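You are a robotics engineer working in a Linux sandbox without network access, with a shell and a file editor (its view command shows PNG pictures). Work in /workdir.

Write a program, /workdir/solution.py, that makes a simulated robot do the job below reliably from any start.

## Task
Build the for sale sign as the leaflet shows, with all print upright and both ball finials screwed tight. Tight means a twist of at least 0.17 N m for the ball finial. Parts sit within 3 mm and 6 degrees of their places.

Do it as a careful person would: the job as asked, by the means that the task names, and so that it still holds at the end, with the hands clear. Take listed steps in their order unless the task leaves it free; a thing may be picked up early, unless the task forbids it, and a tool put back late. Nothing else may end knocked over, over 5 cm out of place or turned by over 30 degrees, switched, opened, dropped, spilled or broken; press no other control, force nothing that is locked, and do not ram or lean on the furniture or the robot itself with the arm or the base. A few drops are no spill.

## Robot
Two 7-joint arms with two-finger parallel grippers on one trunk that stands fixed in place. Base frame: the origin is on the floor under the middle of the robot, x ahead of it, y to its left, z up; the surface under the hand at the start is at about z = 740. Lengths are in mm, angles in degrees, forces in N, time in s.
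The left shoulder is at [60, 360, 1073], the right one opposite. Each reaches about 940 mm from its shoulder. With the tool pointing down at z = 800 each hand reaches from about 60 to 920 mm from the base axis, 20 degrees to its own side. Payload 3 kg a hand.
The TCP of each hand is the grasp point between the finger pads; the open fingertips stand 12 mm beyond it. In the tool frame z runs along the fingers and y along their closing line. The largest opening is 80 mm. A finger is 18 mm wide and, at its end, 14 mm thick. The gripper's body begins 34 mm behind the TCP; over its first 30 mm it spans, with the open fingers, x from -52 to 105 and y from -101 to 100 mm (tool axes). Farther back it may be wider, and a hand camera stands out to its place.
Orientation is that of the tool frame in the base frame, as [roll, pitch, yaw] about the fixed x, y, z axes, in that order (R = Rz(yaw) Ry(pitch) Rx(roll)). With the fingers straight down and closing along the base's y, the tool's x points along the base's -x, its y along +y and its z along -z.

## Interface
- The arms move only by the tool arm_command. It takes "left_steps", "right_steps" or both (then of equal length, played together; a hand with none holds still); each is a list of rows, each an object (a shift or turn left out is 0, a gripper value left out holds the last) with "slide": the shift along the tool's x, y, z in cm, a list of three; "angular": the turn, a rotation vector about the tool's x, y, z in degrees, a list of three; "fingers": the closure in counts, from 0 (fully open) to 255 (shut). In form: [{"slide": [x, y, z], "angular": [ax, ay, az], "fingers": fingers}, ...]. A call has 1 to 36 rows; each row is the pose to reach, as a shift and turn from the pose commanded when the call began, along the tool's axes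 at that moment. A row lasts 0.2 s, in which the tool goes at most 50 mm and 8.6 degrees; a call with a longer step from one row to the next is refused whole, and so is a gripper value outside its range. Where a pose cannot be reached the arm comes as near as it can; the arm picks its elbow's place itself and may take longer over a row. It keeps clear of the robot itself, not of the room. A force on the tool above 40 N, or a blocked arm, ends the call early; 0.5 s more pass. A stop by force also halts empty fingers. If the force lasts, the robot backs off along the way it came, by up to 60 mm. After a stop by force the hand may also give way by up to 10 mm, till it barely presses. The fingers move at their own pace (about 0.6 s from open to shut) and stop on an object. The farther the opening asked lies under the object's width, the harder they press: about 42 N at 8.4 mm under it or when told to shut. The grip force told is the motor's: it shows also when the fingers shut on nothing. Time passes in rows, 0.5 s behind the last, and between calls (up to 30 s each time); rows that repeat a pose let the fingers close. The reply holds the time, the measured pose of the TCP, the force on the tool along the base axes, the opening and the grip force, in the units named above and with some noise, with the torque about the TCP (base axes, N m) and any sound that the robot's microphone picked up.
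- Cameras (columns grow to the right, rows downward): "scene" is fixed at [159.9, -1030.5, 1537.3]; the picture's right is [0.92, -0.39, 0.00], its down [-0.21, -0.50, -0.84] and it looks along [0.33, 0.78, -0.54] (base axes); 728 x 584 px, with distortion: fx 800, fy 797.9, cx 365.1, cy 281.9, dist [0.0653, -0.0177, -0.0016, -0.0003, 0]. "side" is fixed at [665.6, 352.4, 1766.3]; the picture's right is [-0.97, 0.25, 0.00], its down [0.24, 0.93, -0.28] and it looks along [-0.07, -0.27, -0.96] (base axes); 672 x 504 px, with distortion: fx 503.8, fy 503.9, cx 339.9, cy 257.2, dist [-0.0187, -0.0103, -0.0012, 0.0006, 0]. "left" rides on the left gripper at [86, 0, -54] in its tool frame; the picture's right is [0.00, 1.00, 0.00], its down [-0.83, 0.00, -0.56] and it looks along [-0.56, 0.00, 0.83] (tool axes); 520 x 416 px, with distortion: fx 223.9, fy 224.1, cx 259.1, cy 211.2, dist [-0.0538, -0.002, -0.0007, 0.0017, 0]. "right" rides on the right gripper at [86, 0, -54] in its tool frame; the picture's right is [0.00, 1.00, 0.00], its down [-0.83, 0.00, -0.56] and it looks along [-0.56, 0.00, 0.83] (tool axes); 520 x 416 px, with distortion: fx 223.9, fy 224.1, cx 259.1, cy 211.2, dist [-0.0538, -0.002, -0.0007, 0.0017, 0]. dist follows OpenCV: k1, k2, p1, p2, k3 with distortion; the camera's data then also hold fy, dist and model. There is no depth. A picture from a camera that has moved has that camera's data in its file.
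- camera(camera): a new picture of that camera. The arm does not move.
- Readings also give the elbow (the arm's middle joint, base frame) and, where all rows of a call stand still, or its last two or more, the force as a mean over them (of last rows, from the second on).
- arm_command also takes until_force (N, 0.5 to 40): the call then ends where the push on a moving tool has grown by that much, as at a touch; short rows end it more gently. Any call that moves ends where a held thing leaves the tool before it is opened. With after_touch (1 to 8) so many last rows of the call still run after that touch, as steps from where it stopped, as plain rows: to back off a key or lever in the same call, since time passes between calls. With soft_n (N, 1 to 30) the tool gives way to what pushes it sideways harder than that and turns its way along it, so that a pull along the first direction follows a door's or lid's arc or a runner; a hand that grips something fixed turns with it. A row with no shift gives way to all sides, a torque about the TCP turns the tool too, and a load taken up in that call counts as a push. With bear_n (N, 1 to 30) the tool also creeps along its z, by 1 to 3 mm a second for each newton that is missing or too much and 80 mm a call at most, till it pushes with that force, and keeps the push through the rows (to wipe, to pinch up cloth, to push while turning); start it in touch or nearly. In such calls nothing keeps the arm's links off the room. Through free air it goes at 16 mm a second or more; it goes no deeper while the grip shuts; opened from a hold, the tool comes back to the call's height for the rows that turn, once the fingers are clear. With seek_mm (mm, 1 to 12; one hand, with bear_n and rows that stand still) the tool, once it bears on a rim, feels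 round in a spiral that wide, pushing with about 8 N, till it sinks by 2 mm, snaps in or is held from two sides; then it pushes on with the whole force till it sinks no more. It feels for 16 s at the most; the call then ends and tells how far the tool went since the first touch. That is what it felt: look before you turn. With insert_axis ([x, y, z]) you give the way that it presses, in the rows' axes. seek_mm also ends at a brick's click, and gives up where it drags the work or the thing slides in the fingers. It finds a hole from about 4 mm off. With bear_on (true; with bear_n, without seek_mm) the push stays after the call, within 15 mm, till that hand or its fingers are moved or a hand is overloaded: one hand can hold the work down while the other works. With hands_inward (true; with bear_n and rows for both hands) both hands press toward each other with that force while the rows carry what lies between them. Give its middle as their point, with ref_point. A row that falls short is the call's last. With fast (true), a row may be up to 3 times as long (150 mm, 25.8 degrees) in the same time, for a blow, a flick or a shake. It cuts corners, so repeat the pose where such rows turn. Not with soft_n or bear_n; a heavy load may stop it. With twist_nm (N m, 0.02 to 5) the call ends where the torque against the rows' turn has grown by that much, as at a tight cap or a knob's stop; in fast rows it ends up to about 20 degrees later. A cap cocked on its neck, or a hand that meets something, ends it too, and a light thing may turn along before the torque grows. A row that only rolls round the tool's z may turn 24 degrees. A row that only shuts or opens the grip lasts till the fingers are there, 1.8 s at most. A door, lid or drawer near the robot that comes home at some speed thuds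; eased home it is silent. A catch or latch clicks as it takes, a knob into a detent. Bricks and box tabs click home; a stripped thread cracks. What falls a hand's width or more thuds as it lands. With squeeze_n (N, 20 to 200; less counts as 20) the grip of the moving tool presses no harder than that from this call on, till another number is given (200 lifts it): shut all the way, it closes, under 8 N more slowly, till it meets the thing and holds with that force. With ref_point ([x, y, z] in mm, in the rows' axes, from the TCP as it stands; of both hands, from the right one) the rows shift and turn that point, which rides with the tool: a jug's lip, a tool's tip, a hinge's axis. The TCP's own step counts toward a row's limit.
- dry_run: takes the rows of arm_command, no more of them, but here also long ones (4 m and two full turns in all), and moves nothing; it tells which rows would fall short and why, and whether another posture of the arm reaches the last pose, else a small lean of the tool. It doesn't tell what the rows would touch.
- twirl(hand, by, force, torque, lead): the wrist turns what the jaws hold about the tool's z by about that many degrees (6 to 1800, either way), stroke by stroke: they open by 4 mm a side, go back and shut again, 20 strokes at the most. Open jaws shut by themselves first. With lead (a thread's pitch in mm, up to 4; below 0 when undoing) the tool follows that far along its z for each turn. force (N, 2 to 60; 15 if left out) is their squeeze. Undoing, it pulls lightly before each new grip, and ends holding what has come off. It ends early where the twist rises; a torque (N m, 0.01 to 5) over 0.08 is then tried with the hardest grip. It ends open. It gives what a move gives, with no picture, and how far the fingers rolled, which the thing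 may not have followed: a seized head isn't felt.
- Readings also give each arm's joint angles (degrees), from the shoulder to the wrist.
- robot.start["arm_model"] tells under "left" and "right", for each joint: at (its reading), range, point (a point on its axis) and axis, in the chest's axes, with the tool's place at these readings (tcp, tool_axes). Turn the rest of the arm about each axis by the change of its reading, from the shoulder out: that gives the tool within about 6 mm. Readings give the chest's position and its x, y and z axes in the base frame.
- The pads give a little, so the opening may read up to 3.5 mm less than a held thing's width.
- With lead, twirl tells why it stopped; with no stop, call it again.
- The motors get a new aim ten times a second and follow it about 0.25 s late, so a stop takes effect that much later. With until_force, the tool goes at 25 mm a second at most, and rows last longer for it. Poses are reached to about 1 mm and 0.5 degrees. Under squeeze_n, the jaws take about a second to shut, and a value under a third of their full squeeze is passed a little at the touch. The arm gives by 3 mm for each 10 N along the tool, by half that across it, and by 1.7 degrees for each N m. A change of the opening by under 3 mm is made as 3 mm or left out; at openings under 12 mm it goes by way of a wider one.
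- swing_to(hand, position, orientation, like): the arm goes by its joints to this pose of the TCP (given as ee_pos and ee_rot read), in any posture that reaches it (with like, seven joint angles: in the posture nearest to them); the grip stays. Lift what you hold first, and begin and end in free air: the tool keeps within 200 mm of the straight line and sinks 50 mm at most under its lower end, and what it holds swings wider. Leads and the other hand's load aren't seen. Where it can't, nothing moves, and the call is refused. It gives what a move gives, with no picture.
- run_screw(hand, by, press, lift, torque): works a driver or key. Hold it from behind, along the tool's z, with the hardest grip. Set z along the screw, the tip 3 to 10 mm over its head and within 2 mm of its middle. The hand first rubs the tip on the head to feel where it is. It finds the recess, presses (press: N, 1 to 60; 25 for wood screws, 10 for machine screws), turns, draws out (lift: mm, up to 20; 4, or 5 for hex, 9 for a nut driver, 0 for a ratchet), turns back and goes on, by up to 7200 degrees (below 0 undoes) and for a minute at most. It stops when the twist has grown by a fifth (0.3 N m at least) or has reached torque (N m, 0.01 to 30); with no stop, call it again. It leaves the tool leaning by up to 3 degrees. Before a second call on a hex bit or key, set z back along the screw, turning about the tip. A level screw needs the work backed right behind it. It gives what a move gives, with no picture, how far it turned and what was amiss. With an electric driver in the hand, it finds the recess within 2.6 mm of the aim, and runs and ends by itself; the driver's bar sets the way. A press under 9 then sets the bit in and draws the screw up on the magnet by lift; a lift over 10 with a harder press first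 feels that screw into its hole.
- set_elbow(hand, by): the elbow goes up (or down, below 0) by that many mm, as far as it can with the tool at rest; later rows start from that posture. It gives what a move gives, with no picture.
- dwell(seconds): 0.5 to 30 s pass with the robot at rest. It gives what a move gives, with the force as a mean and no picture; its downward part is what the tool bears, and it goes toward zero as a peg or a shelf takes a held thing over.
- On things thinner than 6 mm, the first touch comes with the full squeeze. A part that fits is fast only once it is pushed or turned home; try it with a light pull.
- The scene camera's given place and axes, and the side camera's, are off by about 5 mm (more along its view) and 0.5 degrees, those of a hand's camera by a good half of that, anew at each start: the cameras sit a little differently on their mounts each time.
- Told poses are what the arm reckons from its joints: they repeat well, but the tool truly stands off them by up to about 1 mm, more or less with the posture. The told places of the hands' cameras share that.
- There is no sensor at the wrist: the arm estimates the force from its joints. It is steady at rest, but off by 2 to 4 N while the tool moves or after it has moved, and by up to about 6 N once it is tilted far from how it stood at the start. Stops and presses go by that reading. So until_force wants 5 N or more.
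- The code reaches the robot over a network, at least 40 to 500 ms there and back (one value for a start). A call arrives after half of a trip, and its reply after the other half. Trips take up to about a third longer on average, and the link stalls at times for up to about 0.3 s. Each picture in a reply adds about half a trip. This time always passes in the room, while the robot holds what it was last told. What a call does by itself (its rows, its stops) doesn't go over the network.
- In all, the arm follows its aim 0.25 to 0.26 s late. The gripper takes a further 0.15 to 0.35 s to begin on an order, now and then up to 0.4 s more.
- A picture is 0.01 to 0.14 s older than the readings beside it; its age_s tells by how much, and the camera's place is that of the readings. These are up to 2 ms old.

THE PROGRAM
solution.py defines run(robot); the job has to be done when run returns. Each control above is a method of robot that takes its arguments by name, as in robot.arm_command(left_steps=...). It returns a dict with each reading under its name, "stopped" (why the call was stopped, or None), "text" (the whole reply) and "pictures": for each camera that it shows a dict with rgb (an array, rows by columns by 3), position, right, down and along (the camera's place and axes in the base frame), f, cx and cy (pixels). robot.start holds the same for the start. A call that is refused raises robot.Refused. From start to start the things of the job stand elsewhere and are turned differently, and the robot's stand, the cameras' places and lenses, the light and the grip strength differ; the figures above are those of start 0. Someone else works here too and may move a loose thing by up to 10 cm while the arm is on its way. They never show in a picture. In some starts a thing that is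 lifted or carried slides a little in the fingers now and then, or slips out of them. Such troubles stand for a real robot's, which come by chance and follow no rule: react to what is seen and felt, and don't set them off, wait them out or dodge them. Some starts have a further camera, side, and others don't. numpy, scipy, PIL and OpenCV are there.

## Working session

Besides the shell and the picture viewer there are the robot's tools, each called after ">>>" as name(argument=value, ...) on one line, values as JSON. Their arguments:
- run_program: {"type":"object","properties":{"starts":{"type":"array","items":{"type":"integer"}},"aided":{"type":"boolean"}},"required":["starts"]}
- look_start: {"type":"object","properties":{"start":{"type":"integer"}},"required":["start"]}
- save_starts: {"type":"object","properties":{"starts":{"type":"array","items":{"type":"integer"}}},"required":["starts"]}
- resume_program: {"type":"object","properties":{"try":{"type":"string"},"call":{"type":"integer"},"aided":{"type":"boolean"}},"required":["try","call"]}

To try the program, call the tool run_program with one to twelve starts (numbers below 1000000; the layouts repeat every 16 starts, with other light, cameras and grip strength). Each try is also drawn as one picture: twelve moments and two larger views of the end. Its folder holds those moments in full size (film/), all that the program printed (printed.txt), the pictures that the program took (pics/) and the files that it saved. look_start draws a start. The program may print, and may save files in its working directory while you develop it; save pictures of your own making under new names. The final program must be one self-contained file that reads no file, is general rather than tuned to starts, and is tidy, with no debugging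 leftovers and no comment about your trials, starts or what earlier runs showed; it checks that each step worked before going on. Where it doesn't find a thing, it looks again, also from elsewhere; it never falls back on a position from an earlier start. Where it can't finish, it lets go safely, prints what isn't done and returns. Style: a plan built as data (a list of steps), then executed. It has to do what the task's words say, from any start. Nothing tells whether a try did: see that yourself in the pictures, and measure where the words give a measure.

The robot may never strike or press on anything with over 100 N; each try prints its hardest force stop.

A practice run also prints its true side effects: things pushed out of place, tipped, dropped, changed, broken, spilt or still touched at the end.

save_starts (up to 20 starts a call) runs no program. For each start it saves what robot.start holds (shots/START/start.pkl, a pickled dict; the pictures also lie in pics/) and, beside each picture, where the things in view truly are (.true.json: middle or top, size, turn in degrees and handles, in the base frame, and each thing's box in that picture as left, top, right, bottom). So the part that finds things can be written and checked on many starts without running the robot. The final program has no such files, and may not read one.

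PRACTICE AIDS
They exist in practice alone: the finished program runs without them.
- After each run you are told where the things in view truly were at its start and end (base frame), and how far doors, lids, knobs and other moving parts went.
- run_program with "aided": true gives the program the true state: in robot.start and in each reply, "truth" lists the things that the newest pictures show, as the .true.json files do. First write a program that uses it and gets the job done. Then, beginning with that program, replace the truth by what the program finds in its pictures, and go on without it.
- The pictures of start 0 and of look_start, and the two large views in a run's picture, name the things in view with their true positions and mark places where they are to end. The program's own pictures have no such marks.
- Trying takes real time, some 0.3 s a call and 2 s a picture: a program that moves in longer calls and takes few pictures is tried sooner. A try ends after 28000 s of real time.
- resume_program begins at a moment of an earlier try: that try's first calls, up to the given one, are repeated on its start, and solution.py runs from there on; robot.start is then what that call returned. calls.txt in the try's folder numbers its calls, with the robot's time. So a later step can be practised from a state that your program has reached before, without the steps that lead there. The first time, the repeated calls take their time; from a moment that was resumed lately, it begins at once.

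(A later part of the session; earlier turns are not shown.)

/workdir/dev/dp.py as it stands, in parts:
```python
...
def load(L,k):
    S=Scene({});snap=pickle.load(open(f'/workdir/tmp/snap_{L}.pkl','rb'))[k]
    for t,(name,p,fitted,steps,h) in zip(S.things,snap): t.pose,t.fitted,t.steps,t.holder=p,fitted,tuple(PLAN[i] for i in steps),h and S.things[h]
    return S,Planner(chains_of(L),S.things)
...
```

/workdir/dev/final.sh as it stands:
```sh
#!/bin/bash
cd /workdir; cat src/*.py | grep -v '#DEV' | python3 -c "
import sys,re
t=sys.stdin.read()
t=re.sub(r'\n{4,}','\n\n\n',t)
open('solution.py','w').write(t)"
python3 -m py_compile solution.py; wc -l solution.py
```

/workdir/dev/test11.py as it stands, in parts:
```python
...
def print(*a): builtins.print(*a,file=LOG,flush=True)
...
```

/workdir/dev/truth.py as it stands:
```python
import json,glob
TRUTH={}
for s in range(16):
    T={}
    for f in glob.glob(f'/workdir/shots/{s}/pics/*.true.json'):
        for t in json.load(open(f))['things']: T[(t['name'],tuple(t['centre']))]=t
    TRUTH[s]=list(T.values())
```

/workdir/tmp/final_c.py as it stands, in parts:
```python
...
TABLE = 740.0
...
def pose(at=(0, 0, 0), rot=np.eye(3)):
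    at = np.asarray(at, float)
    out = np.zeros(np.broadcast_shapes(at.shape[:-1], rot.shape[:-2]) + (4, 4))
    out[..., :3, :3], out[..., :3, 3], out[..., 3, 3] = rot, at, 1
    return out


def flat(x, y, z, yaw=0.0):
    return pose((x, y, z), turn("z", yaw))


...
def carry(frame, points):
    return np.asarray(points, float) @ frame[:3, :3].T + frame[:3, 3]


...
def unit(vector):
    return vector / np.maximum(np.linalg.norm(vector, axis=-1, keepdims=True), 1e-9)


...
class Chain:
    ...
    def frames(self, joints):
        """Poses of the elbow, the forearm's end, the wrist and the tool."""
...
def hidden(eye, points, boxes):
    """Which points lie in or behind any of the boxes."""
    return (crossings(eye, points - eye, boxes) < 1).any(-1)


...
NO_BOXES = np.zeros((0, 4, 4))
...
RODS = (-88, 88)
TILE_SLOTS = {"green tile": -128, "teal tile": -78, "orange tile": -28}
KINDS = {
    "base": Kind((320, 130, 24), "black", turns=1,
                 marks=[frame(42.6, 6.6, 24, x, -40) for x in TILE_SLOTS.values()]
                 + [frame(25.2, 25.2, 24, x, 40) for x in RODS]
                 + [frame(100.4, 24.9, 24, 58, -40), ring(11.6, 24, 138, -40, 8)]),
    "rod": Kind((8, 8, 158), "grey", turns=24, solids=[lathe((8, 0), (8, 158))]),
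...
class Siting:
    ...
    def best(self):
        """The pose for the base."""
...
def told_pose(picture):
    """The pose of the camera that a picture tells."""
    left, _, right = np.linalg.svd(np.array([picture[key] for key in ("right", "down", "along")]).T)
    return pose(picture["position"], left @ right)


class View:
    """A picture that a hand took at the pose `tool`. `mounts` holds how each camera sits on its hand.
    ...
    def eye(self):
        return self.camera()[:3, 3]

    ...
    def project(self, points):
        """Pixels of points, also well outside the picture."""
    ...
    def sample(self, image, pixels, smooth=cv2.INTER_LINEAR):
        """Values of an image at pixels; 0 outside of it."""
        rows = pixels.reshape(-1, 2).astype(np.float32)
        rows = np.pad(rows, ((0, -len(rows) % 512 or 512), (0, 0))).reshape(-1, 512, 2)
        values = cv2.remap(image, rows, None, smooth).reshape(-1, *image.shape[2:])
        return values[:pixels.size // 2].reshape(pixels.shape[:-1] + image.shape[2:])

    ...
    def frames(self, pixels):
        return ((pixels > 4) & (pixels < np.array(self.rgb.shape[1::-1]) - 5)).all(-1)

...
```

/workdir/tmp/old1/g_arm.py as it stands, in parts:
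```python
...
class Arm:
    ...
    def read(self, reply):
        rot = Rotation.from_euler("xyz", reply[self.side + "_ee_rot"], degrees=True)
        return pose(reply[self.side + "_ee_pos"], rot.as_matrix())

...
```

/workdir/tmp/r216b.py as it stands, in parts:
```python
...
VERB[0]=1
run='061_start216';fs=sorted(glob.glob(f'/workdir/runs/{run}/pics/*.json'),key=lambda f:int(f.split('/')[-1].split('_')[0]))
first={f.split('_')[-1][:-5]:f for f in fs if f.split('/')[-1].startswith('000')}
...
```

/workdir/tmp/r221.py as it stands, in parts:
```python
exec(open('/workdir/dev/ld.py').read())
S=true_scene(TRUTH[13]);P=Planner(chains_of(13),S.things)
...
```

>>> run_program(starts=[222,223,224,225,226,227,228])

```text
start 222: the program ran to its end; ended at 2129 s after 846 calls; force stops 0; side effects: none; picture: runs/064_start222/film.png
truly, at the start (base frame, mm): sign base middle [685.0, -124.0, 827.0], turned -93.0 degrees; phone strip middle [672.0, 209.0, 762.0], turned -117.0 degrees; for sale panel middle [726.0, 182.0, 792.0], turned -117.0 degrees; open house plate middle [619.0, 236.0, 765.0], turned -117.0 degrees; green feature tile middle [538.0, 210.0, 769.0], turned -117.0 degrees; teal feature tile middle [593.0, 317.0, 769.0], turned -117.0 degrees; orange feature tile middle [566.0, 264.0, 769.0], turned -117.0 degrees; grooved post middle [770.0, -330.0, 816.0], turned -90.0 degrees; grooved post middle [770.0, -450.0, 816.0], turned -90.0 degrees; top rail middle [460.0, -95.0, 747.0], turned 150.0 degrees; card holder middle [574.0, -357.0, 757.0], turned -90.0 degrees; business card pack middle [451.0, -404.0, 765.0], turned 174.0 degrees; desk pen middle [770.0, -390.0, 806.0], turned -90.0 degrees; ball finial middle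 [485.0, -320.0, 752.0], turned -142.0 degrees; ball finial middle [876.0, -355.0, 752.0], turned -20.0 degrees; slotted panel holder middle [646.0, 223.0, 750.0], turned -117.0 degrees
truly, at the end (base frame, mm): sign base middle [685.0, -124.0, 827.0], turned -93.0 degrees; phone strip middle [725.0, -126.0, 780.0], turned -93.0 degrees; for sale panel middle [725.0, -125.0, 842.0], turned -93.0 degrees; open house plate middle [725.0, -125.0, 913.0], turned -93.0 degrees; green feature tile middle [651.0, 6.0, 775.0], turned -93.0 degrees; teal feature tile middle [649.0, -44.0, 775.0], turned -93.0 degrees; orange feature tile middle [646.0, -94.0, 775.0], turned -92.0 degrees; grooved post middle [729.0, -37.0, 822.0], turned -92.0 degrees; grooved post middle [721.0, -213.0, 822.0], turned 87.0 degrees; top rail middle [725.0, -125.0, 896.0], turned 87.0 degrees; card holder middle [643.0, -179.0, 773.0], turned 87.0 degrees; business card pack middle [643.0, -179.0, 786.0], turned 87.0 degrees; desk pen middle [640.0, -260.0, 804.0], turned 115.0 degrees; ball finial middle [729.0, -38.0, 922.0], turned -93.0 degrees; ball finial middle [721.0, -213.0, 922.0], turned 116.0 degrees; fan blade middle [530.0, -638.0, 766.0], turned 90.0 degrees
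Setback: the pen does not sit in its seat.

start 223: the program ran to its end; ended at 2818 s after 1170 calls; force stops 0; side effects: none; picture: runs/064_start223/film.png
truly, at the start (base frame, mm): sign base middle [696.0, -101.0, 827.0], turned -87.0 degrees; phone strip middle [802.0, 181.0, 762.0], turned -92.0 degrees; for sale panel middle [862.0, 179.0, 792.0], turned -92.0 degrees; open house plate middle [742.0, 183.0, 765.0], turned -92.0 degrees; green feature tile middle [680.0, 125.0, 769.0], turned -92.0 degrees; teal feature tile middle [684.0, 245.0, 769.0], turned -92.0 degrees; orange feature tile middle [682.0, 185.0, 769.0], turned -92.0 degrees; grooved post middle [811.0, -318.0, 816.0], turned -92.0 degrees; grooved post middle [807.0, -438.0, 816.0], turned -92.0 degrees; top rail middle [528.0, 31.0, 747.0], turned 89.0 degrees; card holder middle [693.0, -466.0, 757.0], turned 107.0 degrees; business card pack middle [487.0, -278.0, 765.0], turned 10.0 degrees; desk pen middle [809.0, -378.0, 806.0], turned -92.0 degrees; ball finial middle [612.0, -425.0, 752.0], turned -5.0 degrees; ball finial middle [580.0, -112.0, 752.0], turned -40.0 degrees; slotted panel holder middle [772.0, 182.0, 750.0], turned -92.0 degrees
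truly, at the end (base frame, mm): sign base middle [690.0, -100.0, 827.0], turned -85.0 degrees; phone strip middle [729.0, -96.0, 780.0], turned -85.0 degrees; for sale panel middle [729.0, -97.0, 842.0], turned -85.0 degrees; open house plate middle [730.0, -97.0, 913.0], turned -84.0 degrees; green feature tile middle [638.0, 24.0, 775.0], turned -85.0 degrees; teal feature tile middle [642.0, -26.0, 775.0], turned -85.0 degrees; orange feature tile middle [647.0, -76.0, 775.0], turned 95.0 degrees; grooved post middle [721.0, -9.0, 822.0], turned -86.0 degrees; grooved post middle [738.0, -184.0, 822.0], turned -84.0 degrees; top rail middle [730.0, -97.0, 896.0], turned 95.0 degrees; card holder middle [655.0, -162.0, 773.0], turned -84.0 degrees; business card pack middle [656.0, -162.0, 786.0], turned 95.0 degrees; desk pen middle [663.0, -241.0, 804.0], turned 137.0 degrees; ball finial middle [738.0, -184.0, 922.0], turned -83.0 degrees; ball finial middle [721.0, -9.0, 922.0], turned 113.0 degrees; fan blade middle [580.0, -638.0, 766.0], turned 90.0 degrees
Setback: the post does not go in.
Setback: the pen does not sit in its seat.
Setback: the pen does not sit in its seat.
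Setback: the pen does not sit in its seat.

start 224: the program ran to its end; ended at 2074 s after 792 calls; force stops 0; side effects: none; picture: runs/064_start224/film.png
truly, at the start (base frame, mm): sign base middle [638.0, -2.0, 827.0], turned -90.0 degrees; phone strip middle [718.0, 334.0, 762.0], turned -91.0 degrees; for sale panel middle [778.0, 333.0, 792.0], turned -91.0 degrees; open house plate middle [658.0, 335.0, 765.0], turned -91.0 degrees; green feature tile middle [597.0, 276.0, 769.0], turned -91.0 degrees; teal feature tile middle [599.0, 396.0, 769.0], turned -91.0 degrees; orange feature tile middle [598.0, 336.0, 769.0], turned -91.0 degrees; grooved post middle [776.0, -229.0, 816.0], turned -94.0 degrees; grooved post middle [768.0, -349.0, 816.0], turned -94.0 degrees; top rail middle [509.0, 93.0, 747.0], turned -81.0 degrees; card holder middle [777.0, -78.0, 757.0], turned 16.0 degrees; business card pack middle [642.0, -411.0, 765.0], turned -8.0 degrees; desk pen middle [772.0, -289.0, 806.0], turned -94.0 degrees; ball finial middle [499.0, -234.0, 752.0], turned 45.0 degrees; ball finial middle [765.0, -173.0, 752.0], turned 178.0 degrees; slotted panel holder middle [688.0, 334.0, 750.0], turned -91.0 degrees
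truly, at the end (base frame, mm): sign base middle [638.0, -2.0, 827.0], turned -90.0 degrees; phone strip middle [679.0, -2.0, 780.0], turned -90.0 degrees; for sale panel middle [678.0, -2.0, 842.0], turned -90.0 degrees; open house plate middle [679.0, -2.0, 913.0], turned -89.0 degrees; green feature tile middle [597.0, 125.0, 775.0], turned -90.0 degrees; teal feature tile middle [597.0, 75.0, 775.0], turned -90.0 degrees; orange feature tile middle [598.0, 25.0, 775.0], turned 91.0 degrees; grooved post middle [679.0, -90.0, 822.0], turned -89.0 degrees; grooved post middle [678.0, 86.0, 822.0], turned -89.0 degrees; top rail middle [679.0, -2.0, 896.0], turned -90.0 degrees; card holder middle [599.0, -60.0, 773.0], turned -90.0 degrees; business card pack middle [599.0, -60.0, 786.0], turned 91.0 degrees; desk pen middle [599.0, -140.0, 804.0], turned 90.0 degrees; ball finial middle [679.0, -90.0, 922.0], turned -53.0 degrees; ball finial middle [677.0, 86.0, 922.0], turned -133.0 degrees; fan blade middle [530.0, -538.0, 766.0], turned 90.0 degrees
Setback: the holder is not where it was.

start 225: the program ran to its end; ended at 2244 s after 901 calls; force stops 0; side effects: none; picture: runs/064_start225/film.png
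truly, at the start (base frame, mm): sign base middle [735.0, -86.0, 827.0], turned -91.0 degrees; phone strip middle [812.0, 299.0, 762.0], turned -66.0 degrees; for sale panel middle [867.0, 323.0, 792.0], turned -66.0 degrees; open house plate middle [758.0, 274.0, 765.0], turned -66.0 degrees; green feature tile middle [728.0, 194.0, 769.0], turned -66.0 degrees; teal feature tile middle [678.0, 303.0, 769.0], turned -66.0 degrees; orange feature tile middle [703.0, 249.0, 769.0], turned -66.0 degrees; grooved post middle [811.0, -302.0, 816.0], turned -95.0 degrees; grooved post middle [799.0, -421.0, 816.0], turned -95.0 degrees; top rail middle [533.0, 148.0, 747.0], turned 89.0 degrees; card holder middle [618.0, -179.0, 757.0], turned -111.0 degrees; business card pack middle [448.0, -336.0, 765.0], turned 69.0 degrees; desk pen middle [805.0, -361.0, 806.0], turned -95.0 degrees; ball finial middle [835.0, -120.0, 752.0], turned 100.0 degrees; ball finial middle [496.0, -255.0, 752.0], turned -146.0 degrees; slotted panel holder middle [785.0, 286.0, 750.0], turned -66.0 degrees
truly, at the end (base frame, mm): sign base middle [644.0, -144.0, 827.0], turned -91.0 degrees; phone strip middle [684.0, -144.0, 780.0], turned -91.0 degrees; for sale panel middle [684.0, -144.0, 842.0], turned -91.0 degrees; open house plate middle [684.0, -145.0, 913.0], turned -91.0 degrees; green feature tile middle [606.0, -15.0, 775.0], turned -91.0 degrees; teal feature tile middle [605.0, -65.0, 775.0], turned -91.0 degrees; orange feature tile middle [605.0, -115.0, 775.0], turned -90.0 degrees; grooved post middle [683.0, -232.0, 822.0], turned 89.0 degrees; grooved post middle [686.0, -56.0, 822.0], turned 89.0 degrees; top rail middle [684.0, -144.0, 896.0], turned 89.0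 degrees; card holder middle [604.0, -201.0, 773.0], turned 89.0 degrees; business card pack middle [604.0, -201.0, 786.0], turned -91.0 degrees; desk pen middle [602.0, -281.0, 804.0], turned 59.0 degrees; ball finial middle [683.0, -233.0, 922.0], turned 165.0 degrees; ball finial middle [686.0, -57.0, 922.0], turned 107.0 degrees; fan blade middle [630.0, -588.0, 766.0], turned 90.0 degrees
Setback: the pen does not sit in its seat.

start 226: the program ran to its end; ended at 2184 s after 818 calls; force stops 0; side effects: none; picture: runs/064_start226/film.png
truly, at the start (base frame, mm): sign base middle [622.0, -79.0, 827.0], turned -91.0 degrees; phone strip middle [708.0, 208.0, 762.0], turned -97.0 degrees; for sale panel middle [767.0, 201.0, 792.0], turned -97.0 degrees; open house plate middle [648.0, 216.0, 765.0], turned -97.0 degrees; green feature tile middle [581.0, 164.0, 769.0], turned -97.0 degrees; teal feature tile middle [596.0, 283.0, 769.0], turned -97.0 degrees; orange feature tile middle [589.0, 223.0, 769.0], turned -97.0 degrees; grooved post middle [737.0, -290.0, 816.0], turned -82.0 degrees; grooved post middle [754.0, -409.0, 816.0], turned -82.0 degrees; top rail middle [450.0, -85.0, 747.0], turned -94.0 degrees; card holder middle [453.0, -296.0, 757.0], turned 108.0 degrees; business card pack middle [752.0, 6.0, 765.0], turned -132.0 degrees; desk pen middle [746.0, -350.0, 806.0], turned -82.0 degrees; ball finial middle [351.0, -347.0, 752.0], turned -130.0 degrees; ball finial middle [567.0, -443.0, 752.0], turned -134.0 degrees; slotted panel holder middle [678.0, 212.0, 750.0], turned -97.0 degrees
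truly, at the end (base frame, mm): sign base middle [622.0, -79.0, 827.0], turned -91.0 degrees; phone strip middle [662.0, -79.0, 780.0], turned -91.0 degrees; for sale panel middle [662.0, -80.0, 842.0], turned -91.0 degrees; open house plate middle [662.0, -80.0, 913.0], turned -91.0 degrees; green feature tile middle [585.0, 50.0, 775.0], turned -91.0 degrees; teal feature tile middle [583.0, 0.0, 775.0], turned -91.0 degrees; orange feature tile middle [582.0, -50.0, 775.0], turned -91.0 degrees; grooved post middle [660.0, -167.0, 822.0], turned 88.0 degrees; grooved post middle [664.0, 9.0, 822.0], turned 89.0 degrees; top rail middle [662.0, -79.0, 896.0], turned -91.0 degrees; card holder middle [581.0, -136.0, 773.0], turned 89.0 degrees; business card pack middle [581.0, -137.0, 786.0], turned -91.0 degrees; desk pen middle [579.0, -217.0, 804.0], turned 60.0 degrees; ball finial middle [664.0, 8.0, 922.0], turned 119.0 degrees; ball finial middle [660.0, -168.0, 922.0], turned -56.0 degrees; fan blade middle [530.0, -638.0, 766.0], turned 90.0 degrees
Setback: the part has slipped out of the left hand.
Setback: the part has slipped out of the right hand.

start 227: the program ran to its end; ended at 2078 s after 814 calls; force stops 0; side effects: none; picture: runs/064_start227/film.png
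truly, at the start (base frame, mm): sign base middle [513.0, -30.0, 827.0], turned 118.0 degrees; phone strip middle [717.0, 278.0, 762.0], turned -104.0 degrees; for sale panel middle [775.0, 263.0, 792.0], turned -104.0 degrees; open house plate middle [659.0, 293.0, 765.0], turned -104.0 degrees; green feature tile middle [586.0, 250.0, 769.0], turned -104.0 degrees; teal feature tile middle [616.0, 366.0, 769.0], turned -104.0 degrees; orange feature tile middle [601.0, 308.0, 769.0], turned -104.0 degrees; grooved post middle [834.0, -263.0, 816.0], turned -113.0 degrees; grooved post middle [788.0, -374.0, 816.0], turned -113.0 degrees; top rail middle [775.0, -52.0, 747.0], turned 89.0 degrees; card holder middle [541.0, -323.0, 757.0], turned 68.0 degrees; business card pack middle [696.0, -12.0, 765.0], turned 108.0 degrees; desk pen middle [811.0, -318.0, 806.0], turned -113.0 degrees; ball finial middle [609.0, -375.0, 752.0], turned 114.0 degrees; ball finial middle [706.0, -257.0, 752.0], turned -55.0 degrees; slotted panel holder middle [688.0, 286.0, 750.0], turned -104.0 degrees
truly, at the end (base frame, mm): sign base middle [510.0, -32.0, 827.0], turned 118.0 degrees; phone strip middle [474.0, -51.0, 780.0], turned -62.0 degrees; for sale panel middle [474.0, -51.0, 842.0], turned -62.0 degrees; open house plate middle [475.0, -51.0, 913.0], turned -61.0 degrees; green feature tile middle [605.0, -126.0, 775.0], turned -62.0 degrees; teal feature tile middle [582.0, -81.0, 775.0], turned -62.0 degrees; orange feature tile middle [558.0, -38.0, 775.0], turned 119.0 degrees; grooved post middle [516.0, -128.0, 822.0], turned -62.0 degrees; grooved post middle [433.0, 27.0, 822.0], turned -61.0 degrees; top rail middle [475.0, -51.0, 896.0], turned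 118.0 degrees; card holder middle [518.0, 38.0, 773.0], turned -62.0 degrees; business card pack middle [518.0, 39.0, 786.0], turned -62.0 degrees; desk pen middle [480.0, 108.0, 804.0], turned 30.0 degrees; ball finial middle [433.0, 27.0, 922.0], turned 27.0 degrees; ball finial middle [516.0, -128.0, 922.0], turned 17.0 degrees; fan blade middle [530.0, -538.0, 766.0], turned 90.0 degrees
Setback: the pen does not sit in its seat.

start 228: the program ran to its end; ended at 1822 s after 731 calls; force stops 0; side effects: none; picture: runs/064_start228/film.png
truly, at the start (base frame, mm): sign base middle [578.0, -13.0, 827.0], turned -171.0 degrees; phone strip middle [766.0, 286.0, 762.0], turned -88.0 degrees; for sale panel middle [826.0, 288.0, 792.0], turned -88.0 degrees; open house plate middle [707.0, 284.0, 765.0], turned -88.0 degrees; green feature tile middle [649.0, 222.0, 769.0], turned -88.0 degrees; teal feature tile middle [644.0, 342.0, 769.0], turned -88.0 degrees; orange feature tile middle [647.0, 282.0, 769.0], turned -88.0 degrees; grooved post middle [771.0, -180.0, 816.0], turned -78.0 degrees; grooved post middle [797.0, -297.0, 816.0], turned -78.0 degrees; top rail middle [560.0, -241.0, 747.0], turned -76.0 degrees; card holder middle [870.0, 32.0, 757.0], turned -118.0 degrees; business card pack middle [574.0, -461.0, 765.0], turned 82.0 degrees; desk pen middle [784.0, -238.0, 806.0], turned -78.0 degrees; ball finial middle [848.0, -424.0, 752.0], turned -137.0 degrees; ball finial middle [652.0, -249.0, 752.0], turned 37.0 degrees; slotted panel holder middle [736.0, 285.0, 750.0], turned -88.0 degrees
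truly, at the end (base frame, mm): sign base middle [549.0, -12.0, 827.0], turned -157.0 degrees; phone strip middle [565.0, -49.0, 780.0], turned 24.0 degrees; for sale panel middle [565.0, -48.0, 842.0], turned -156.0 degrees; open house plate middle [565.0, -49.0, 913.0], turned 23.0 degrees; green feature tile middle [651.0, 75.0, 775.0], turned 23.0 degrees; teal feature tile middle [604.0, 56.0, 775.0], turned -157.0 degrees; orange feature tile middle [559.0, 36.0, 775.0], turned -156.0 degrees; grooved post middle [484.0, -84.0, 822.0], turned -157.0 degrees; grooved post middle [646.0, -13.0, 822.0], turned 23.0 degrees; top rail middle [565.0, -49.0, 896.0], turned 23.0 degrees; card holder middle [480.0, 2.0, 773.0], turned -156.0 degrees; business card pack middle [480.0, 2.0, 786.0], turned 24.0 degrees; desk pen middle [407.0, -30.0, 804.0], turned -142.0 degrees; ball finial middle [646.0, -14.0, 922.0], turned -141.0 degrees; ball finial middle [484.0, -84.0, 922.0], turned -19.0 degrees; fan blade middle [630.0, -588.0, 766.0], turned 90.0 degrees
```

```bash
cd /workdir; cat dev/fin.py | head -30; for s in 222 223 224 225 226 227 228; do f=runs/064_start$s/log.txt; echo "== $s"; grep -h "TROUBLE\|HITCH" $f | sort | uniq -c; grep -h "poke\|^TAKE\|^MOVE\|sink" $f | python3 -c "
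import sys,re
cur=None;rows=[];sk=[]
def flush():
    global rows,sk
    if (len(rows)>1 or len(sk)>1): print('  ',cur,' '.join(rows[:20]),'| sink',' '.join(sk))
    rows=[];sk=[]
for l in sys.stdin:
    if l.startswith('TAKE'): flush();cur=l.split()[1]
    elif l.startswith('MOVE'): flush()
    elif 'poke' in l:
        v=[float(x) for x in re.findall(r'-?\d+\.\d*',l)];rows.append(f'({v[0]:g},{v[1]:g},{v[2]:g}|{v[3]:g},{v[4]:g}):{v[-1]}')
    else: sk.append(l.split()[2])
flush()
"; done; python3 dev/fin.py 064_start222 064_start223 064_start224 064_start225 064_start226 064_start227 064_start228
```

```text
# fin.py RUN... : the sign at the end, cut from the last pictures that the program took
exec(open('/workdir/dev/rv.py').read())
ims=[]
for run in sys.argv[1:]:
    P=pics(run)[-6:];S=scene_of(P[-1]);front=-S.base.pose[:3,1];mid=carry(S.base.pose,(0,0,80))
    V=[view_of(c,S) for c in P];v=max(V,key=lambda v:abs(unit(v.eye()-mid)@front)+.3*(unit(v.eye()-mid)@front>0))
    up=v.project(mid+30*UP)-v.project(mid);a=np.degrees(np.arctan2(up[0],-up[1]));c=v.project(mid);k=1.6*np.linalg.norm(v.eye()-mid)/300
    M=cv2.getRotationMatrix2D(tuple(c.tolist()),a,k);M[:,2]+=np.array([210,150])-c
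    im=cv2.warpAffine(v.rgb.clip(0,255).astype(np.uint8),M,(420,320),flags=cv2.INTER_CUBIC);cv2.putText(im,run,(4,14),0,.5,(255,0,255));ims.append(im)
sheet(ims,4,'/workdir/tmp/s.png')
== 222
      1 TROUBLE the pen does not sit in its seat
   finial (-0,0,-0|1.2,0.2):-1.4 (-0,0,-0|-0.4,1.4):-1.1 (-0,0.7,-0|0.9,0.2):-1.2 (0,-0.7,-0|0.6,0.4):-1.7 | sink 1.6
   plate (0,0,0|0.2,-0.2):-1.1 (0,0,0|0.7,-0.1):-4.2 | sink -0.9
== 223
      1 HITCH the green tile does not sit between the fingers as it was taken
      1 HITCH the hand cannot take the finial to its seat
      1 HITCH the plate does not sit between the fingers as it was taken
      3 TROUBLE the pen does not sit in its seat
      1 TROUBLE the post does not go in
   post (0,0,0|0,-0.1):-4.4 | sink 4.4 4.0 4.2 3.8 3.4 3.1 3.1 2.9
   panel (0,0,0|0.7,0.1):0.4 (0,0,0|0.4,-0.4):-4.3 | sink 0.3
   teal (0,0,0|-0.5,0.4):-0.8 (0,0,0|1.9,-0.1):-0.0 (0,0.7,0|-0.7,1.6):-0.1 (0,-0.7,0|0.7,-0.4):-4.2 | sink 0.4
== 224
      1 TROUBLE the holder is not where it was
   teal (0,0,-0|0.3,-0.1):-0.9 (0,0,-0|0.4,-0.1):-5.4 | sink 0.1
== 225
      1 TROUBLE the pen does not sit in its seat
   orange (0,0,0|-0.3,-0.1):-1.3 (0,0,0|0.2,-0.4):-5.0 | sink 0.5
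== 226
      1 TROUBLE the part has slipped out of the left hand
      1 TROUBLE the part has slipped out of the right hand
   panel (0,0,0|0.6,1.7):0.6 (0,0,0|0.3,-0.1):-4.7 | sink 0.3
   plate (0,0,-0|0,-0.3):-1.8 | sink 5.4 -1.0
== 227
      1 TROUBLE the pen does not sit in its seat
   plate (0,0,0|-0.5,-0.1):-1.5 (0,0,0|-0.6,0.4):-1.5 (0,0.7,0|0,0.4):-1.4 (0,-0.7,0|0.8,-0.8):-1.1 (0.7,0,0|0.6,0.4):-3.9 | sink -1.4
   orange (0,0,0|0.7,0.1):-1.4 (0,0,0|0.1,-0.3):-4.1 | sink 0.0
== 228
   orange (0,0,0|0.8,-1):-1.2 (0,0,0|0.1,0.2):-9.1 | sink -2.5
```

View /workdir/tmp/s.png

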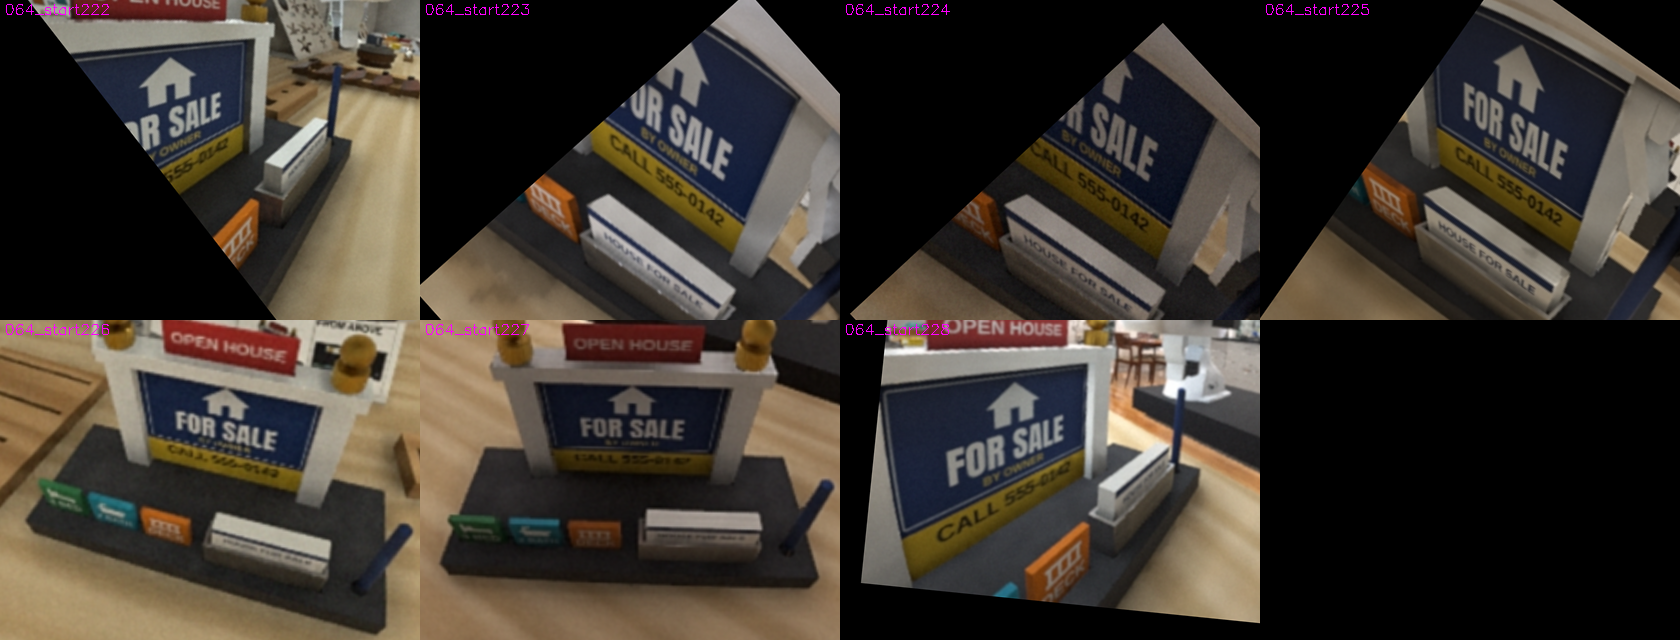

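```bash
cd /workdir; grep -n "seated pen\|screwed\|twirl" runs/064_start22*/log.txt | grep -v "twirl" | cut -c6-150; grep -n -B14 -A3 "TROUBLE the post does not go in" runs/064_start223/log.txt | cut -c1-260; grep -h "twirl" runs/064_start22*/log.txt | grep "0.18" | cut -c1-260
```

```text
064_start222/log.txt:514:   screwed True [-1.   2.8 -8.6]
064_start222/log.txt:679:   screwed True [ 0.  -0.6 -6.6]
064_start222/log.txt:1159:   seated pen [ 4.  -1.7 -0.2] 3.5 s 0.79 0.98 near 0.43 0.8
064_start222/log.txt:1176:   seated pen [ 3.4 -1.5 -0.2] 4.1 s 0.87 0.91 near 0.26 0.64
064_start222/log.txt:1224:   seated pen [ 2.3  2.9 -0.2] 4.0 s 0.88 0.91 near 0.26 0.58
064_start222/log.txt:1289:   seated pen [ 0.5 -0.1 -0.1] 0.1 s 0.83 0.91 near 0.62 0.62
064_start222/log.txt:1317:   seated pen [ 0.2 -0.3 -0.1] 0.1 s 0.69 0.96 near 0.68 0.68
064_start223/log.txt:607:   screwed True [-0.1  1.3 -7.9]
064_start223/log.txt:788:   screwed True [ 0.6  1.1 -8.7]
064_start223/log.txt:1379:   seated pen [-5.  -2.   0.1] 4.5 s 0.79 0.88 near 0.12 0.63
064_start223/log.txt:1396:   seated pen [-5.1 -1.8 -0.2] 4.2 s 0.85 0.94 near 0.28 0.68
064_start223/log.txt:1444:   seated pen [ 0.3 -5.6 -0.2] 4.3 s 0.87 0.94 near 0.28 0.71
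064_start223/log.txt:1507:   seated pen [-4.   0.5 -0.5] 3.5 s 0.85 0.77 near 0.16 0.52
064_start223/log.txt:1524:   seated pen [-4.   0.4 -0.1] 3.5 s 0.88 0.88 near 0.29 0.65
064_start223/log.txt:1572:   seated pen [-1.4 -3.6 -0.3] 3.1 s 0.87 0.91 near 0.28 0.66
064_start223/log.txt:1637:   seated pen [-3.1 -0.9 -0.2] 2.5 s 0.85 0.92 near 0.45 0.76
064_start223/log.txt:1654:   seated pen [-2.9 -0.8 -0.2] 2.8 s 0.88 0.9 near 0.54 0.64
064_start223/log.txt:1702:   seated pen [ 3.   0.7 -0.1] 1.8 s 0.85 0.87 near 0.63 0.63
064_start223/log.txt:1767:   seated pen [ 0.2 -0.4  0. ] 0.2 s 0.75 0.84 near 0.55 0.55
064_start223/log.txt:1795:   seated pen [ 0.2 -0.1 -0.1] 0.0 s 0.72 0.92 near 0.73 0.73
064_start224/log.txt:571:   screwed True [ 0.3 -1.5 -6.2]
064_start224/log.txt:694:   screwed True [ 0.5  1.  -7.4]
064_start224/log.txt:1188:   seated pen [0.4 0.1 0.1] 0.3 s 0.78 0.75 near 0.52 0.52
064_start224/log.txt:1216:   seated pen [ 0.3  0.1 -0. ] 0.2 s 0.74 0.91 near 0.69 0.69
064_start225/log.txt:619:   screwed True [-1.6 -0.7 -6.6]
064_start225/log.txt:739:   screwed True [ 0.8  1.9 -8.8]
064_start225/log.txt:1220:   seated pen [ 0.4  4.  -0.4] 3.6 s 0.89 0.93 near 0.39 0.69
064_start225/log.txt:1237:   seated pen [ 3.4  2.  -2.3] 4.3 s 0.68 0.88 near 0.17 0.34
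064_start225/log.txt:1285:   seated pen [-3.7 -1.4 -0.2] 3.6 s 0.91 0.87 near 0.29 0.63
064_start225/log.txt:1350:   seated pen [ 0.3 -0.3 -0. ] 0.3 s 0.86 0.85 near 0.62 0.62
064_start225/log.txt:1378:   seated pen [ 0.1 -0.3 -0. ] 0.2 s 0.85 0.95 near 0.66 0.66
064_start226/log.txt:612:   screwed True [ 1.  -1.9 -6.9]
064_start226/log.txt:733:   screwed True [ 0.8  0.2 -7.7]
064_start226/log.txt:1222:   seated pen [ 0.2 -0.9 -0.1] 0.2 s 0.68 0.95 near 0.8 0.8
064_start226/log.txt:1250:   seated pen [-0.  -0.5  0.1] 0.1 s 0.75 0.96 near 0.76 0.76
064_start227/log.txt:477:   screwed True [-2.3 -1.4 -8.1]
064_start227/log.txt:578:   screwed True [-0.4  0.7 -8.1]
064_start227/log.txt:1128:   seated pen [-5.6 -3.9 -0.1] 5.7 s 0.88 0.94 near 0.04 0.62
064_start227/log.txt:1145:   seated pen [-5.1 -4.9  0.2] 5.8 s 0.88 0.86 near 0.14 0.56
064_start227/log.txt:1193:   seated pen [-3.1  6.1  0.2] 5.8 s 0.89 0.8 near 0.14 0.54
064_start227/log.txt:1258:   seated pen [0.1 0.7 0.1] 0.7 s 0.86 0.98 near 0.66 0.66
064_start227/log.txt:1286:   seated pen [-0.2  0.7 -0. ] 0.5 s 0.81 0.97 near 0.82 0.82
064_start228/log.txt:524:   screwed True [ 0.6 -0.7 -8. ]
064_start228/log.txt:643:   screwed True [-0.  -0.6 -8.4]
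064_start228/log.txt:1127:   seated pen [ 0.2  0.  -0.2] 0.3 s 0.85 0.97 near 0.83 0.83
064_start228/log.txt:1155:   seated pen [ 0.3 -0.1 -0. ] 0.1 s 0.74 0.99 near 0.87 0.87
178-   sink left 3.8 height 0.0
179-  #126 298s arm_c r n2 [724.9, -9.0, 892.4] F [-10.4, -8.9, 9.7] o 23.8 g25 {'bear_n': 8, 'seek_mm': 2.5} the right tool went since the first touch: [-2.3, 2.5, -0.4]
180-  #127 300s arm_c r n4 [724.9, -9.0, 892.4] F [-6.9, -6.2, 3.1] o 23.8 g24 {'until_force': 6} stopped in row 4 (right hand): TOUCH
181-   sink left 3.4 height 0.0
182-  #128 317s arm_c r n2 [724.3, -8.7, 892.1] F [-5.7, -5.7, 8.0] o 23.8 g24 {'bear_n': 8, 'seek_mm': 2.5} the right tool went since the first touch: [-0.7, 0.2, -0.3]
183-  #129 318s arm_c r n4 [724.3, -8.7, 892.1] F [-1.4, -2.1, 1.6] o 23.8 g24 {'until_force': 6} stopped in row 3 (right hand): TOUCH
184-   sink left 3.1 height 0.0
185-  #130 330s arm_c r n2 [722.1, -8.4, 892.1] F [-0.3, 0.7, -0.3] o 23.8 g24 {'bear_n': 8, 'seek_mm': 2.5} the right tool went since the first touch: [-2.0, 0.4, -0.2] | stopped in row 2 (right hand): it sank and bears again, or is held from two sides; the c
186-  #131 331s arm_c r n4 [722.1, -8.4, 892.1] F [-0.3, 1.0, -0.5] o 23.8 g24 {'until_force': 6} stopped in row 2 (right hand): TOUCH
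187-   sink left 3.1 height 0.0
188-  #132 348s arm_c r n2 [722.3, -9.1, 891.9] F [-2.8, 6.9, 6.4] o 23.8 g24 {'bear_n': 8, 'seek_mm': 2.5} the right tool went since the first touch: [0.0, -0.9, -0.3]
189-  #133 350s arm_c r n3 [722.3, -9.1, 891.9] F [0.0, 1.5, 0.7] o 23.8 g24 {'until_force': 6} stopped in row 3 (right hand): TOUCH
190-   sink left 2.9 height 0.0
191-  #134 357s arm_c r n2 [720.5, -8.1, 891.6] F [-0.2, -0.8, 2.1] o 23.8 g24 {'bear_n': 8, 'seek_mm': 2.5} the right tool went since the first touch: [-1.6, 0.9, -0.1] | stopped in row 2 (right hand): it sank and bears again, or is held from two sides; the c
192:TROUBLE the post does not go in
193-  #135 359s arm_c l n4 [743.3, 158.6, 1099.3] F [2.6, 2.7, 2.7] o 80.1   
194-  #136 361s swing l n0 [329.9, 599.7, 1099.6] F [0.7, 0.4, 0.7] o 80.1   
195-  #137 369s arm_c r n5 [721.0, -7.8, 1059.7] F [-0.2, 0.5, -1.3] o 23.8 g24 {'until_force': 15} 
  #344 892s twirl r n0 [721.0, -213.7, 915.8] F [1.6, 0.5, 0.1] o 37.0  {'by': 120, 'force': 30, 'torque': 0.18, 'lead': 1.25} fingers rolled: 8.0 | strokes: 2 | stopped: the twist at the wrist rose to the torque asked for
  #452 1275s twirl r n0 [729.3, -37.7, 918.0] F [0.0, 0.1, -2.2] o 35.9  {'by': 120, 'force': 30, 'torque': 0.18, 'lead': 1.25} fingers rolled: 2.0 | strokes: 2 | stopped: the twist at the wrist rose to the torque asked for
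  #401 1047s twirl r n0 [738.0, -184.8, 916.5] F [0.8, 0.5, 1.9] o 36.2  {'by': 120, 'force': 30, 'torque': 0.18, 'lead': 1.25} fingers rolled: 1.0 | strokes: 2 | stopped: the twist at the wrist rose to the torque asked for
  #521 1439s twirl l n0 [721.9, -9.4, 916.1] F [-0.1, 1.3, 2.2] o 36.0  {'by': 120, 'force': 30, 'torque': 0.18, 'lead': 1.25} fingers rolled: 1.0 | strokes: 2 | stopped: the twist at the wrist rose to the torque asked for
  #391 1040s twirl r n0 [678.9, -90.3, 918.2] F [1.3, -0.4, 1.9] o 36.9  {'by': 120, 'force': 30, 'torque': 0.18, 'lead': 1.25} fingers rolled: 2.0 | strokes: 2 | stopped: the twist at the wrist rose to the torque asked for
  #476 1393s twirl r n0 [678.1, 85.5, 917.3] F [0.8, -0.2, 0.7] o 35.9  {'by': 120, 'force': 30, 'torque': 0.18, 'lead': 1.25} fingers rolled: 2.0 | strokes: 2 | stopped: the twist at the wrist rose to the torque asked for
  #425 1040s twirl r n0 [682.4, -233.5, 917.8] F [0.2, -0.2, 1.1] o 36.1  {'by': 120, 'force': 30, 'torque': 0.18, 'lead': 1.25} fingers rolled: 2.0 | strokes: 2 | stopped: the twist at the wrist rose to the torque asked for
  #508 1356s twirl l n0 [686.1, -56.2, 915.6] F [-2.8, -1.4, 2.1] o 36.1  {'by': 120, 'force': 30, 'torque': 0.18, 'lead': 1.25} fingers rolled: 120.0 | strokes: 2
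  #509 1377s twirl l n0 [686.3, -56.2, 915.6] F [-0.9, 0.5, 0.6] o 36.1  {'by': 120, 'force': 30, 'torque': 0.18, 'lead': 1.25} fingers rolled: 120.0 | strokes: 2
  #510 1399s twirl l n0 [686.0, -55.8, 915.4] F [-1.7, 0.0, -1.0] o 36.1  {'by': 120, 'force': 30, 'torque': 0.18, 'lead': 1.25} fingers rolled: 120.0 | strokes: 2
  #511 1419s twirl l n0 [686.2, -56.2, 915.7] F [-1.9, 0.0, -0.4] o 36.1  {'by': 120, 'force': 30, 'torque': 0.18, 'lead': 1.25} fingers rolled: 22.0 | strokes: 2 | stopped: the twist at the wrist rose to the torque asked for
  #423 1134s twirl r n0 [659.8, -167.9, 917.5] F [2.1, 1.8, 1.1] o 37.2  {'by': 120, 'force': 30, 'torque': 0.18, 'lead': 1.25} fingers rolled: 120.0 | strokes: 2
  #424 1146s twirl r n0 [659.8, -167.8, 917.5] F [1.8, -0.5, 0.3] o 36.0  {'by': 120, 'force': 30, 'torque': 0.18, 'lead': 1.25} fingers rolled: 2.0 | strokes: 2 | stopped: the twist at the wrist rose to the torque asked for
  #507 1496s twirl l n0 [664.1, 9.4, 916.6] F [-1.2, 0.8, 0.5] o 37.0  {'by': 120, 'force': 30, 'torque': 0.18, 'lead': 1.25} fingers rolled: 8.0 | strokes: 2 | stopped: the twist at the wrist rose to the torque asked for
  #304 823s twirl r n0 [434.4, 28.0, 916.6] F [0.6, 0.3, -1.2] o 35.9  {'by': 120, 'force': 30, 'torque': 0.18, 'lead': 1.25} fingers rolled: 72.0 | strokes: 4 | stopped: the twist at the wrist rose to the torque asked for
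  #372 1120s twirl r n0 [516.3, -127.5, 916.2] F [0.7, -1.3, -0.3] o 35.9  {'by': 120, 'force': 30, 'torque': 0.18, 'lead': 1.25} fingers rolled: 2.0 | strokes: 2 | stopped: the twist at the wrist rose to the torque asked for
  #344 864s twirl l n0 [484.6, -83.9, 916.5] F [-2.3, 0.3, 0.8] o 36.0  {'by': 120, 'force': 30, 'torque': 0.18, 'lead': 1.25} fingers rolled: 1.0 | strokes: 2 | stopped: the twist at the wrist rose to the torque asked for
  #426 1198s twirl l n0 [645.7, -14.0, 916.4] F [-2.2, -0.1, 1.3] o 37.1  {'by': 120, 'force': 30, 'torque': 0.18, 'lead': 1.25} fingers rolled: 31.0 | strokes: 2 | stopped: the twist at the wrist rose to the torque asked for
```

```bash
cd /workdir; cat > dev/fin2.py <<'E'
# fin2.py RUN:x:y:yaw ... : each printed face, rectified from the best of the last pictures
exec(open('/workdir/dev/ld.py').read())
import json
FACES=[('plate',(0,40,155)),('panel',(0,40,56)),('strip',(0,40,24)),('green tile',(-128,-40,12)),('teal tile',(-78,-40,12)),('orange tile',(-28,-40,12)),('pack',(58,-40,21.5))]
rows=[]
for a in sys.argv[1:]:
    run,x,y,yaw=a.split(':');B=flat(float(x),float(y),TABLE,float(yaw))
    fs=sorted(glob.glob(f'/workdir/runs/{run}/pics/*.json'),key=lambda f:int(f.split('/')[-1].split('_')[0]))[-9:]
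    V=[]
    for f in fs:
        j=json.load(open(f));j['rgb']=cv2.imread(f[:-5]+'.png')[...,::-1].copy()
        V.append(View(j,'a',told_pose(j),{'a':np.eye(4)},NO_BOXES))
    boxes={n:B@pose(s)@KINDS[n].boxes for n,s in FACES};boxes['holder']=B@pose((58,-40,16))@KINDS['holder'].boxes;boxes['rail']=B@pose((0,40,149))@KINDS['rail'].boxes
    row=[]
    for n,s in FACES:
        w,d,h=KINDS[n].size;k=130/(h+10) if n!='strip' else 1.8;k=min(k,2.4);best=None
        for v in V:
            for sense in(1,-1):
                g=np.stack(np.meshgrid(sense*np.arange(-w/2-4,w/2+4,1/k),[-sense*d/2],h+5-np.arange(130)/k,indexing='ij'),-1)[:,0].swapaxes(0,1)
                P=carry(B@pose(s),g);core=carry(B@pose(s),np.array([(i*w*.4,-sense*(d/2+1),h*z) for i in(-1,0,1) for z in(.45,.7,.9)]))
                e=v.eye()-core.mean(0);px=v.project(core);ok=v.frames(px)&(px[:,1]<330)&~hidden(v.eye(),core,np.concatenate([b for m,b in boxes.items() if m!=n]))
                q=ok.mean()**3*(-sense*unit(e)@B[:3,1])/np.linalg.norm(e)
                if best is None or q>best[0]: best=q,v,P
        im=best[1].sample(best[1].rgb,best[1].project(best[2]),cv2.INTER_CUBIC).clip(0,255);im=(255*(im/im.max())**.75).astype(np.uint8)
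        row+=[im,np.zeros((130,4,3),np.uint8)]
    row=np.ascontiguousarray(np.hstack(row)[...,::-1]);cv2.putText(row,run[-3:],(4,124),0,.6,(255,0,255),2);rows.append(row)
cv2.imwrite('/workdir/tmp/s.png',np.vstack(rows))
E
python3 dev/fin2.py 064_start222:685:-124:-93 064_start223:690:-100:-85 064_start224:638:-2:-90 064_start225:644:-144:-91 064_start226:622:-79:-91 064_start227:510:-32:118 064_start228:549:-12:-157; dev/final.sh; python3 tmp/unused.py; cp solution.py tmp/final_d.py; diff tmp/final_c.py tmp/final_d.py | head -150; awk 'length>135' solution.py | wc -l
```

```text
2800 solution.py
unused def run 2793
long []
Counter({120: 85, 130: 18, 140: 1})
[(1179, '# A colour is a range in each of four tones. These are logarithms, measured against the table top.'), (1219, 'red, green, blue = np.moveaxis(np.log(self.rgb + 8), -1, 0)'), (2716, 'print(f"The fingers slip on the {part.name} before its twist is felt to reach {TIGHT} N m.")'), (2775, 'print(f"Setback: {trouble}.")'), (2799, 'print(f"Stopped: {reason}. Not done: {\', \'.join(left) or \'the last check\'}.")')]
462a463
> UNDER_RAIL = box((-106, 106), (-13, 13), (-125, 0))     # where a hand that comes straight down cannot get
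645,646c646,653
<         known = [thing.boxes() for thing in self.things if thing.pose is not None and thing not in but]
<         return np.concatenate([TABLE_TOP[None], self.clutter, *known])
---
>         known = [thing for thing in self.things if thing.pose is not None and thing not in but]
>         roofed = [thing.pose @ UNDER_RAIL[None] for thing in known if thing.name == "rail" and thing.fitted]
>         return np.concatenate([TABLE_TOP[None], self.clutter, *(thing.boxes() for thing in known), *roofed])
> 
>     def distaste(self, tools):
>         """The cost of tool poses at which something has failed; three failures rule a pose out."""
>         failures = sum(alike(tools, failed) for failed in self.shunned)
>         return np.where(failures < 3, 10.0 * failures, np.inf)
679c686
<         return cost + 10 * sum(alike(tools, failed) for failed in self.shunned), tools
---
>         return cost + self.distaste(tools), tools
912c919
<         cost += 10 * sum(alike(gives[index], failed) for failed in self.shunned)
---
>         cost += self.distaste(gives[index])
1013c1020
<         cost = cost[live] + strain + 10 * sum(alike(tools[live], failed) for failed in self.shunned)
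---
>         cost = cost[live] + strain + self.distaste(tools[live])
1910,1911c1917,1919
<         borne = clearance((at @ kind.boxes)[None], np.r_[[TABLE_TOP], self.boxes(part)])[0] < 2.5
<         plain = apart(rolled(kind, at), levelled(kind, at))[1] < 3
---
>         grounded, propped = (clearance((at @ kind.boxes)[None], boxes)[0] < 2.5 for boxes in (TABLE_TOP[None], self.boxes(part)))
>         angle = apart(rolled(kind, at), levelled(kind, at))[1]
>         borne = propped or grounded and angle < 10
1913c1921
<         return (match.score() * match.agreement + tip / 2) * (0.7 + 0.2 * borne + 0.1 * (borne and plain))
---
>         return (match.score() * match.agreement + tip / 2) * (0.7 + 0.2 * borne + 0.1 * (borne and angle < 3))
1920c1928
<         shapes = {tuple(abs(spin) @ kind.size) + (spin[2, 2] * kind.round,): spin for spin in spins}
---
>         shapes = {tuple(abs(spin) @ kind.size) + (spin[2, 2] * (kind.round or bool(kind.marks)),): spin for spin in spins}
2328a2337
> BEVEL = 1.6             # how deep a foot can sink into the mouth of a seat without being in
2330,2331c2339,2341
< NUDGES = [(0, 0, 0), (0, 0, 0), (0, 0.7, 0), (0, -0.7, 0), (0.7, 0, 0), (-0.7, 0, 0), (0, 0, 0.65), (0, 0, -0.65),
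<           (0.6, 0.7, 0), (-0.6, -0.7, 0), (0.6, -0.7, 0), (-0.6, 0.7, 0), (0, 1.3, 0), (0, -1.3, 0), (1.4, 0, 0), (-1.4, 0, 0)]
---
> NUDGES = [(0, 0, 0), (0, 0.7, 0), (0, -0.7, 0), (0.7, 0, 0), (-0.7, 0, 0), (0, 0, 0.65), (0, 0, -0.65),
>           (0, 1.3, 0), (0, -1.3, 0), (1.4, 0, 0), (-1.4, 0, 0), (0.6, 0.7, 0), (-0.6, -0.7, 0), (0.6, -0.7, 0), (-0.6, 0.7, 0),
>           (0, 2, 0), (0, -2, 0), (2.2, 0, 0), (-2.2, 0, 0)]
2447c2457,2460
<         """Gets the foot of the held part into the mouth of its seat; tells whether that worked."""
---
>         """Gets the foot of the held part into the mouth of its seat; returns the spot at which it went in, or None.
> 
>         A nudge after which the foot sinks deeper into the bevel is kept, and given again.
>         """
2448a2462
>         best, deepest, untried = place, -np.inf, nudges(part.kind)
2450c2464
<         def inside():
---
>         def depth():
2452,2453c2466,2468
<             return foot[:, 2].max() < step.depth - 1.6
<         for nudge in nudges(part.kind):
---
>             return step.depth - foot[:, 2].max()
>         while untried:
>             spot = best @ untried[0]
2455c2470
<             arm.land(self.above(place @ nudge, step.depth + 2.5))
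---
>             arm.land(self.above(spot, step.depth + 2.5))
2458c2473
<             if step.feel and not inside():
---
>             if step.feel and depth() < BEVEL:
2461,2462c2476,2481
<             if inside():
<                 return True
---
>             if depth() > BEVEL:
>                 return spot
>             if depth() > deepest + 0.35:
>                 best, deepest = spot, depth()
>             else:
>                 del untried[0]
2466,2467c2485,2486
<                 return arm.go(poked, 2)
<         return False
---
>                 return spot if arm.go(poked, 2) else None
>         return None
2469,2470c2488,2489
<     def sink(self, place, step):
<         """Lowers the held part from the mouth as far as the hand can follow; tells whether that worked."""
---
>     def sink(self, place, spot, step):
>         """Lowers the held part from the spot at which it went in, as far as the hand can follow; tells whether that worked."""
2473c2492
<         for nudge in nudges(self.held.kind)[1:9]:
---
>         for nudge in nudges(self.held.kind)[:8 if step.feel else 12]:
2482c2501
<                 arm.go(self.above(place @ nudge, height + left + 1.5), 1.5, until_force=10)
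---
>                 arm.go(self.above(spot @ nudge, height + left + 1.5), 1.5, until_force=10)
2493c2512,2513
<         if not (self.enter(place, step, watchers) and self.sink(place, step)):
---
>         spot = self.enter(place, step, watchers)
>         if spot is None or not self.sink(place, spot, step):
3
```

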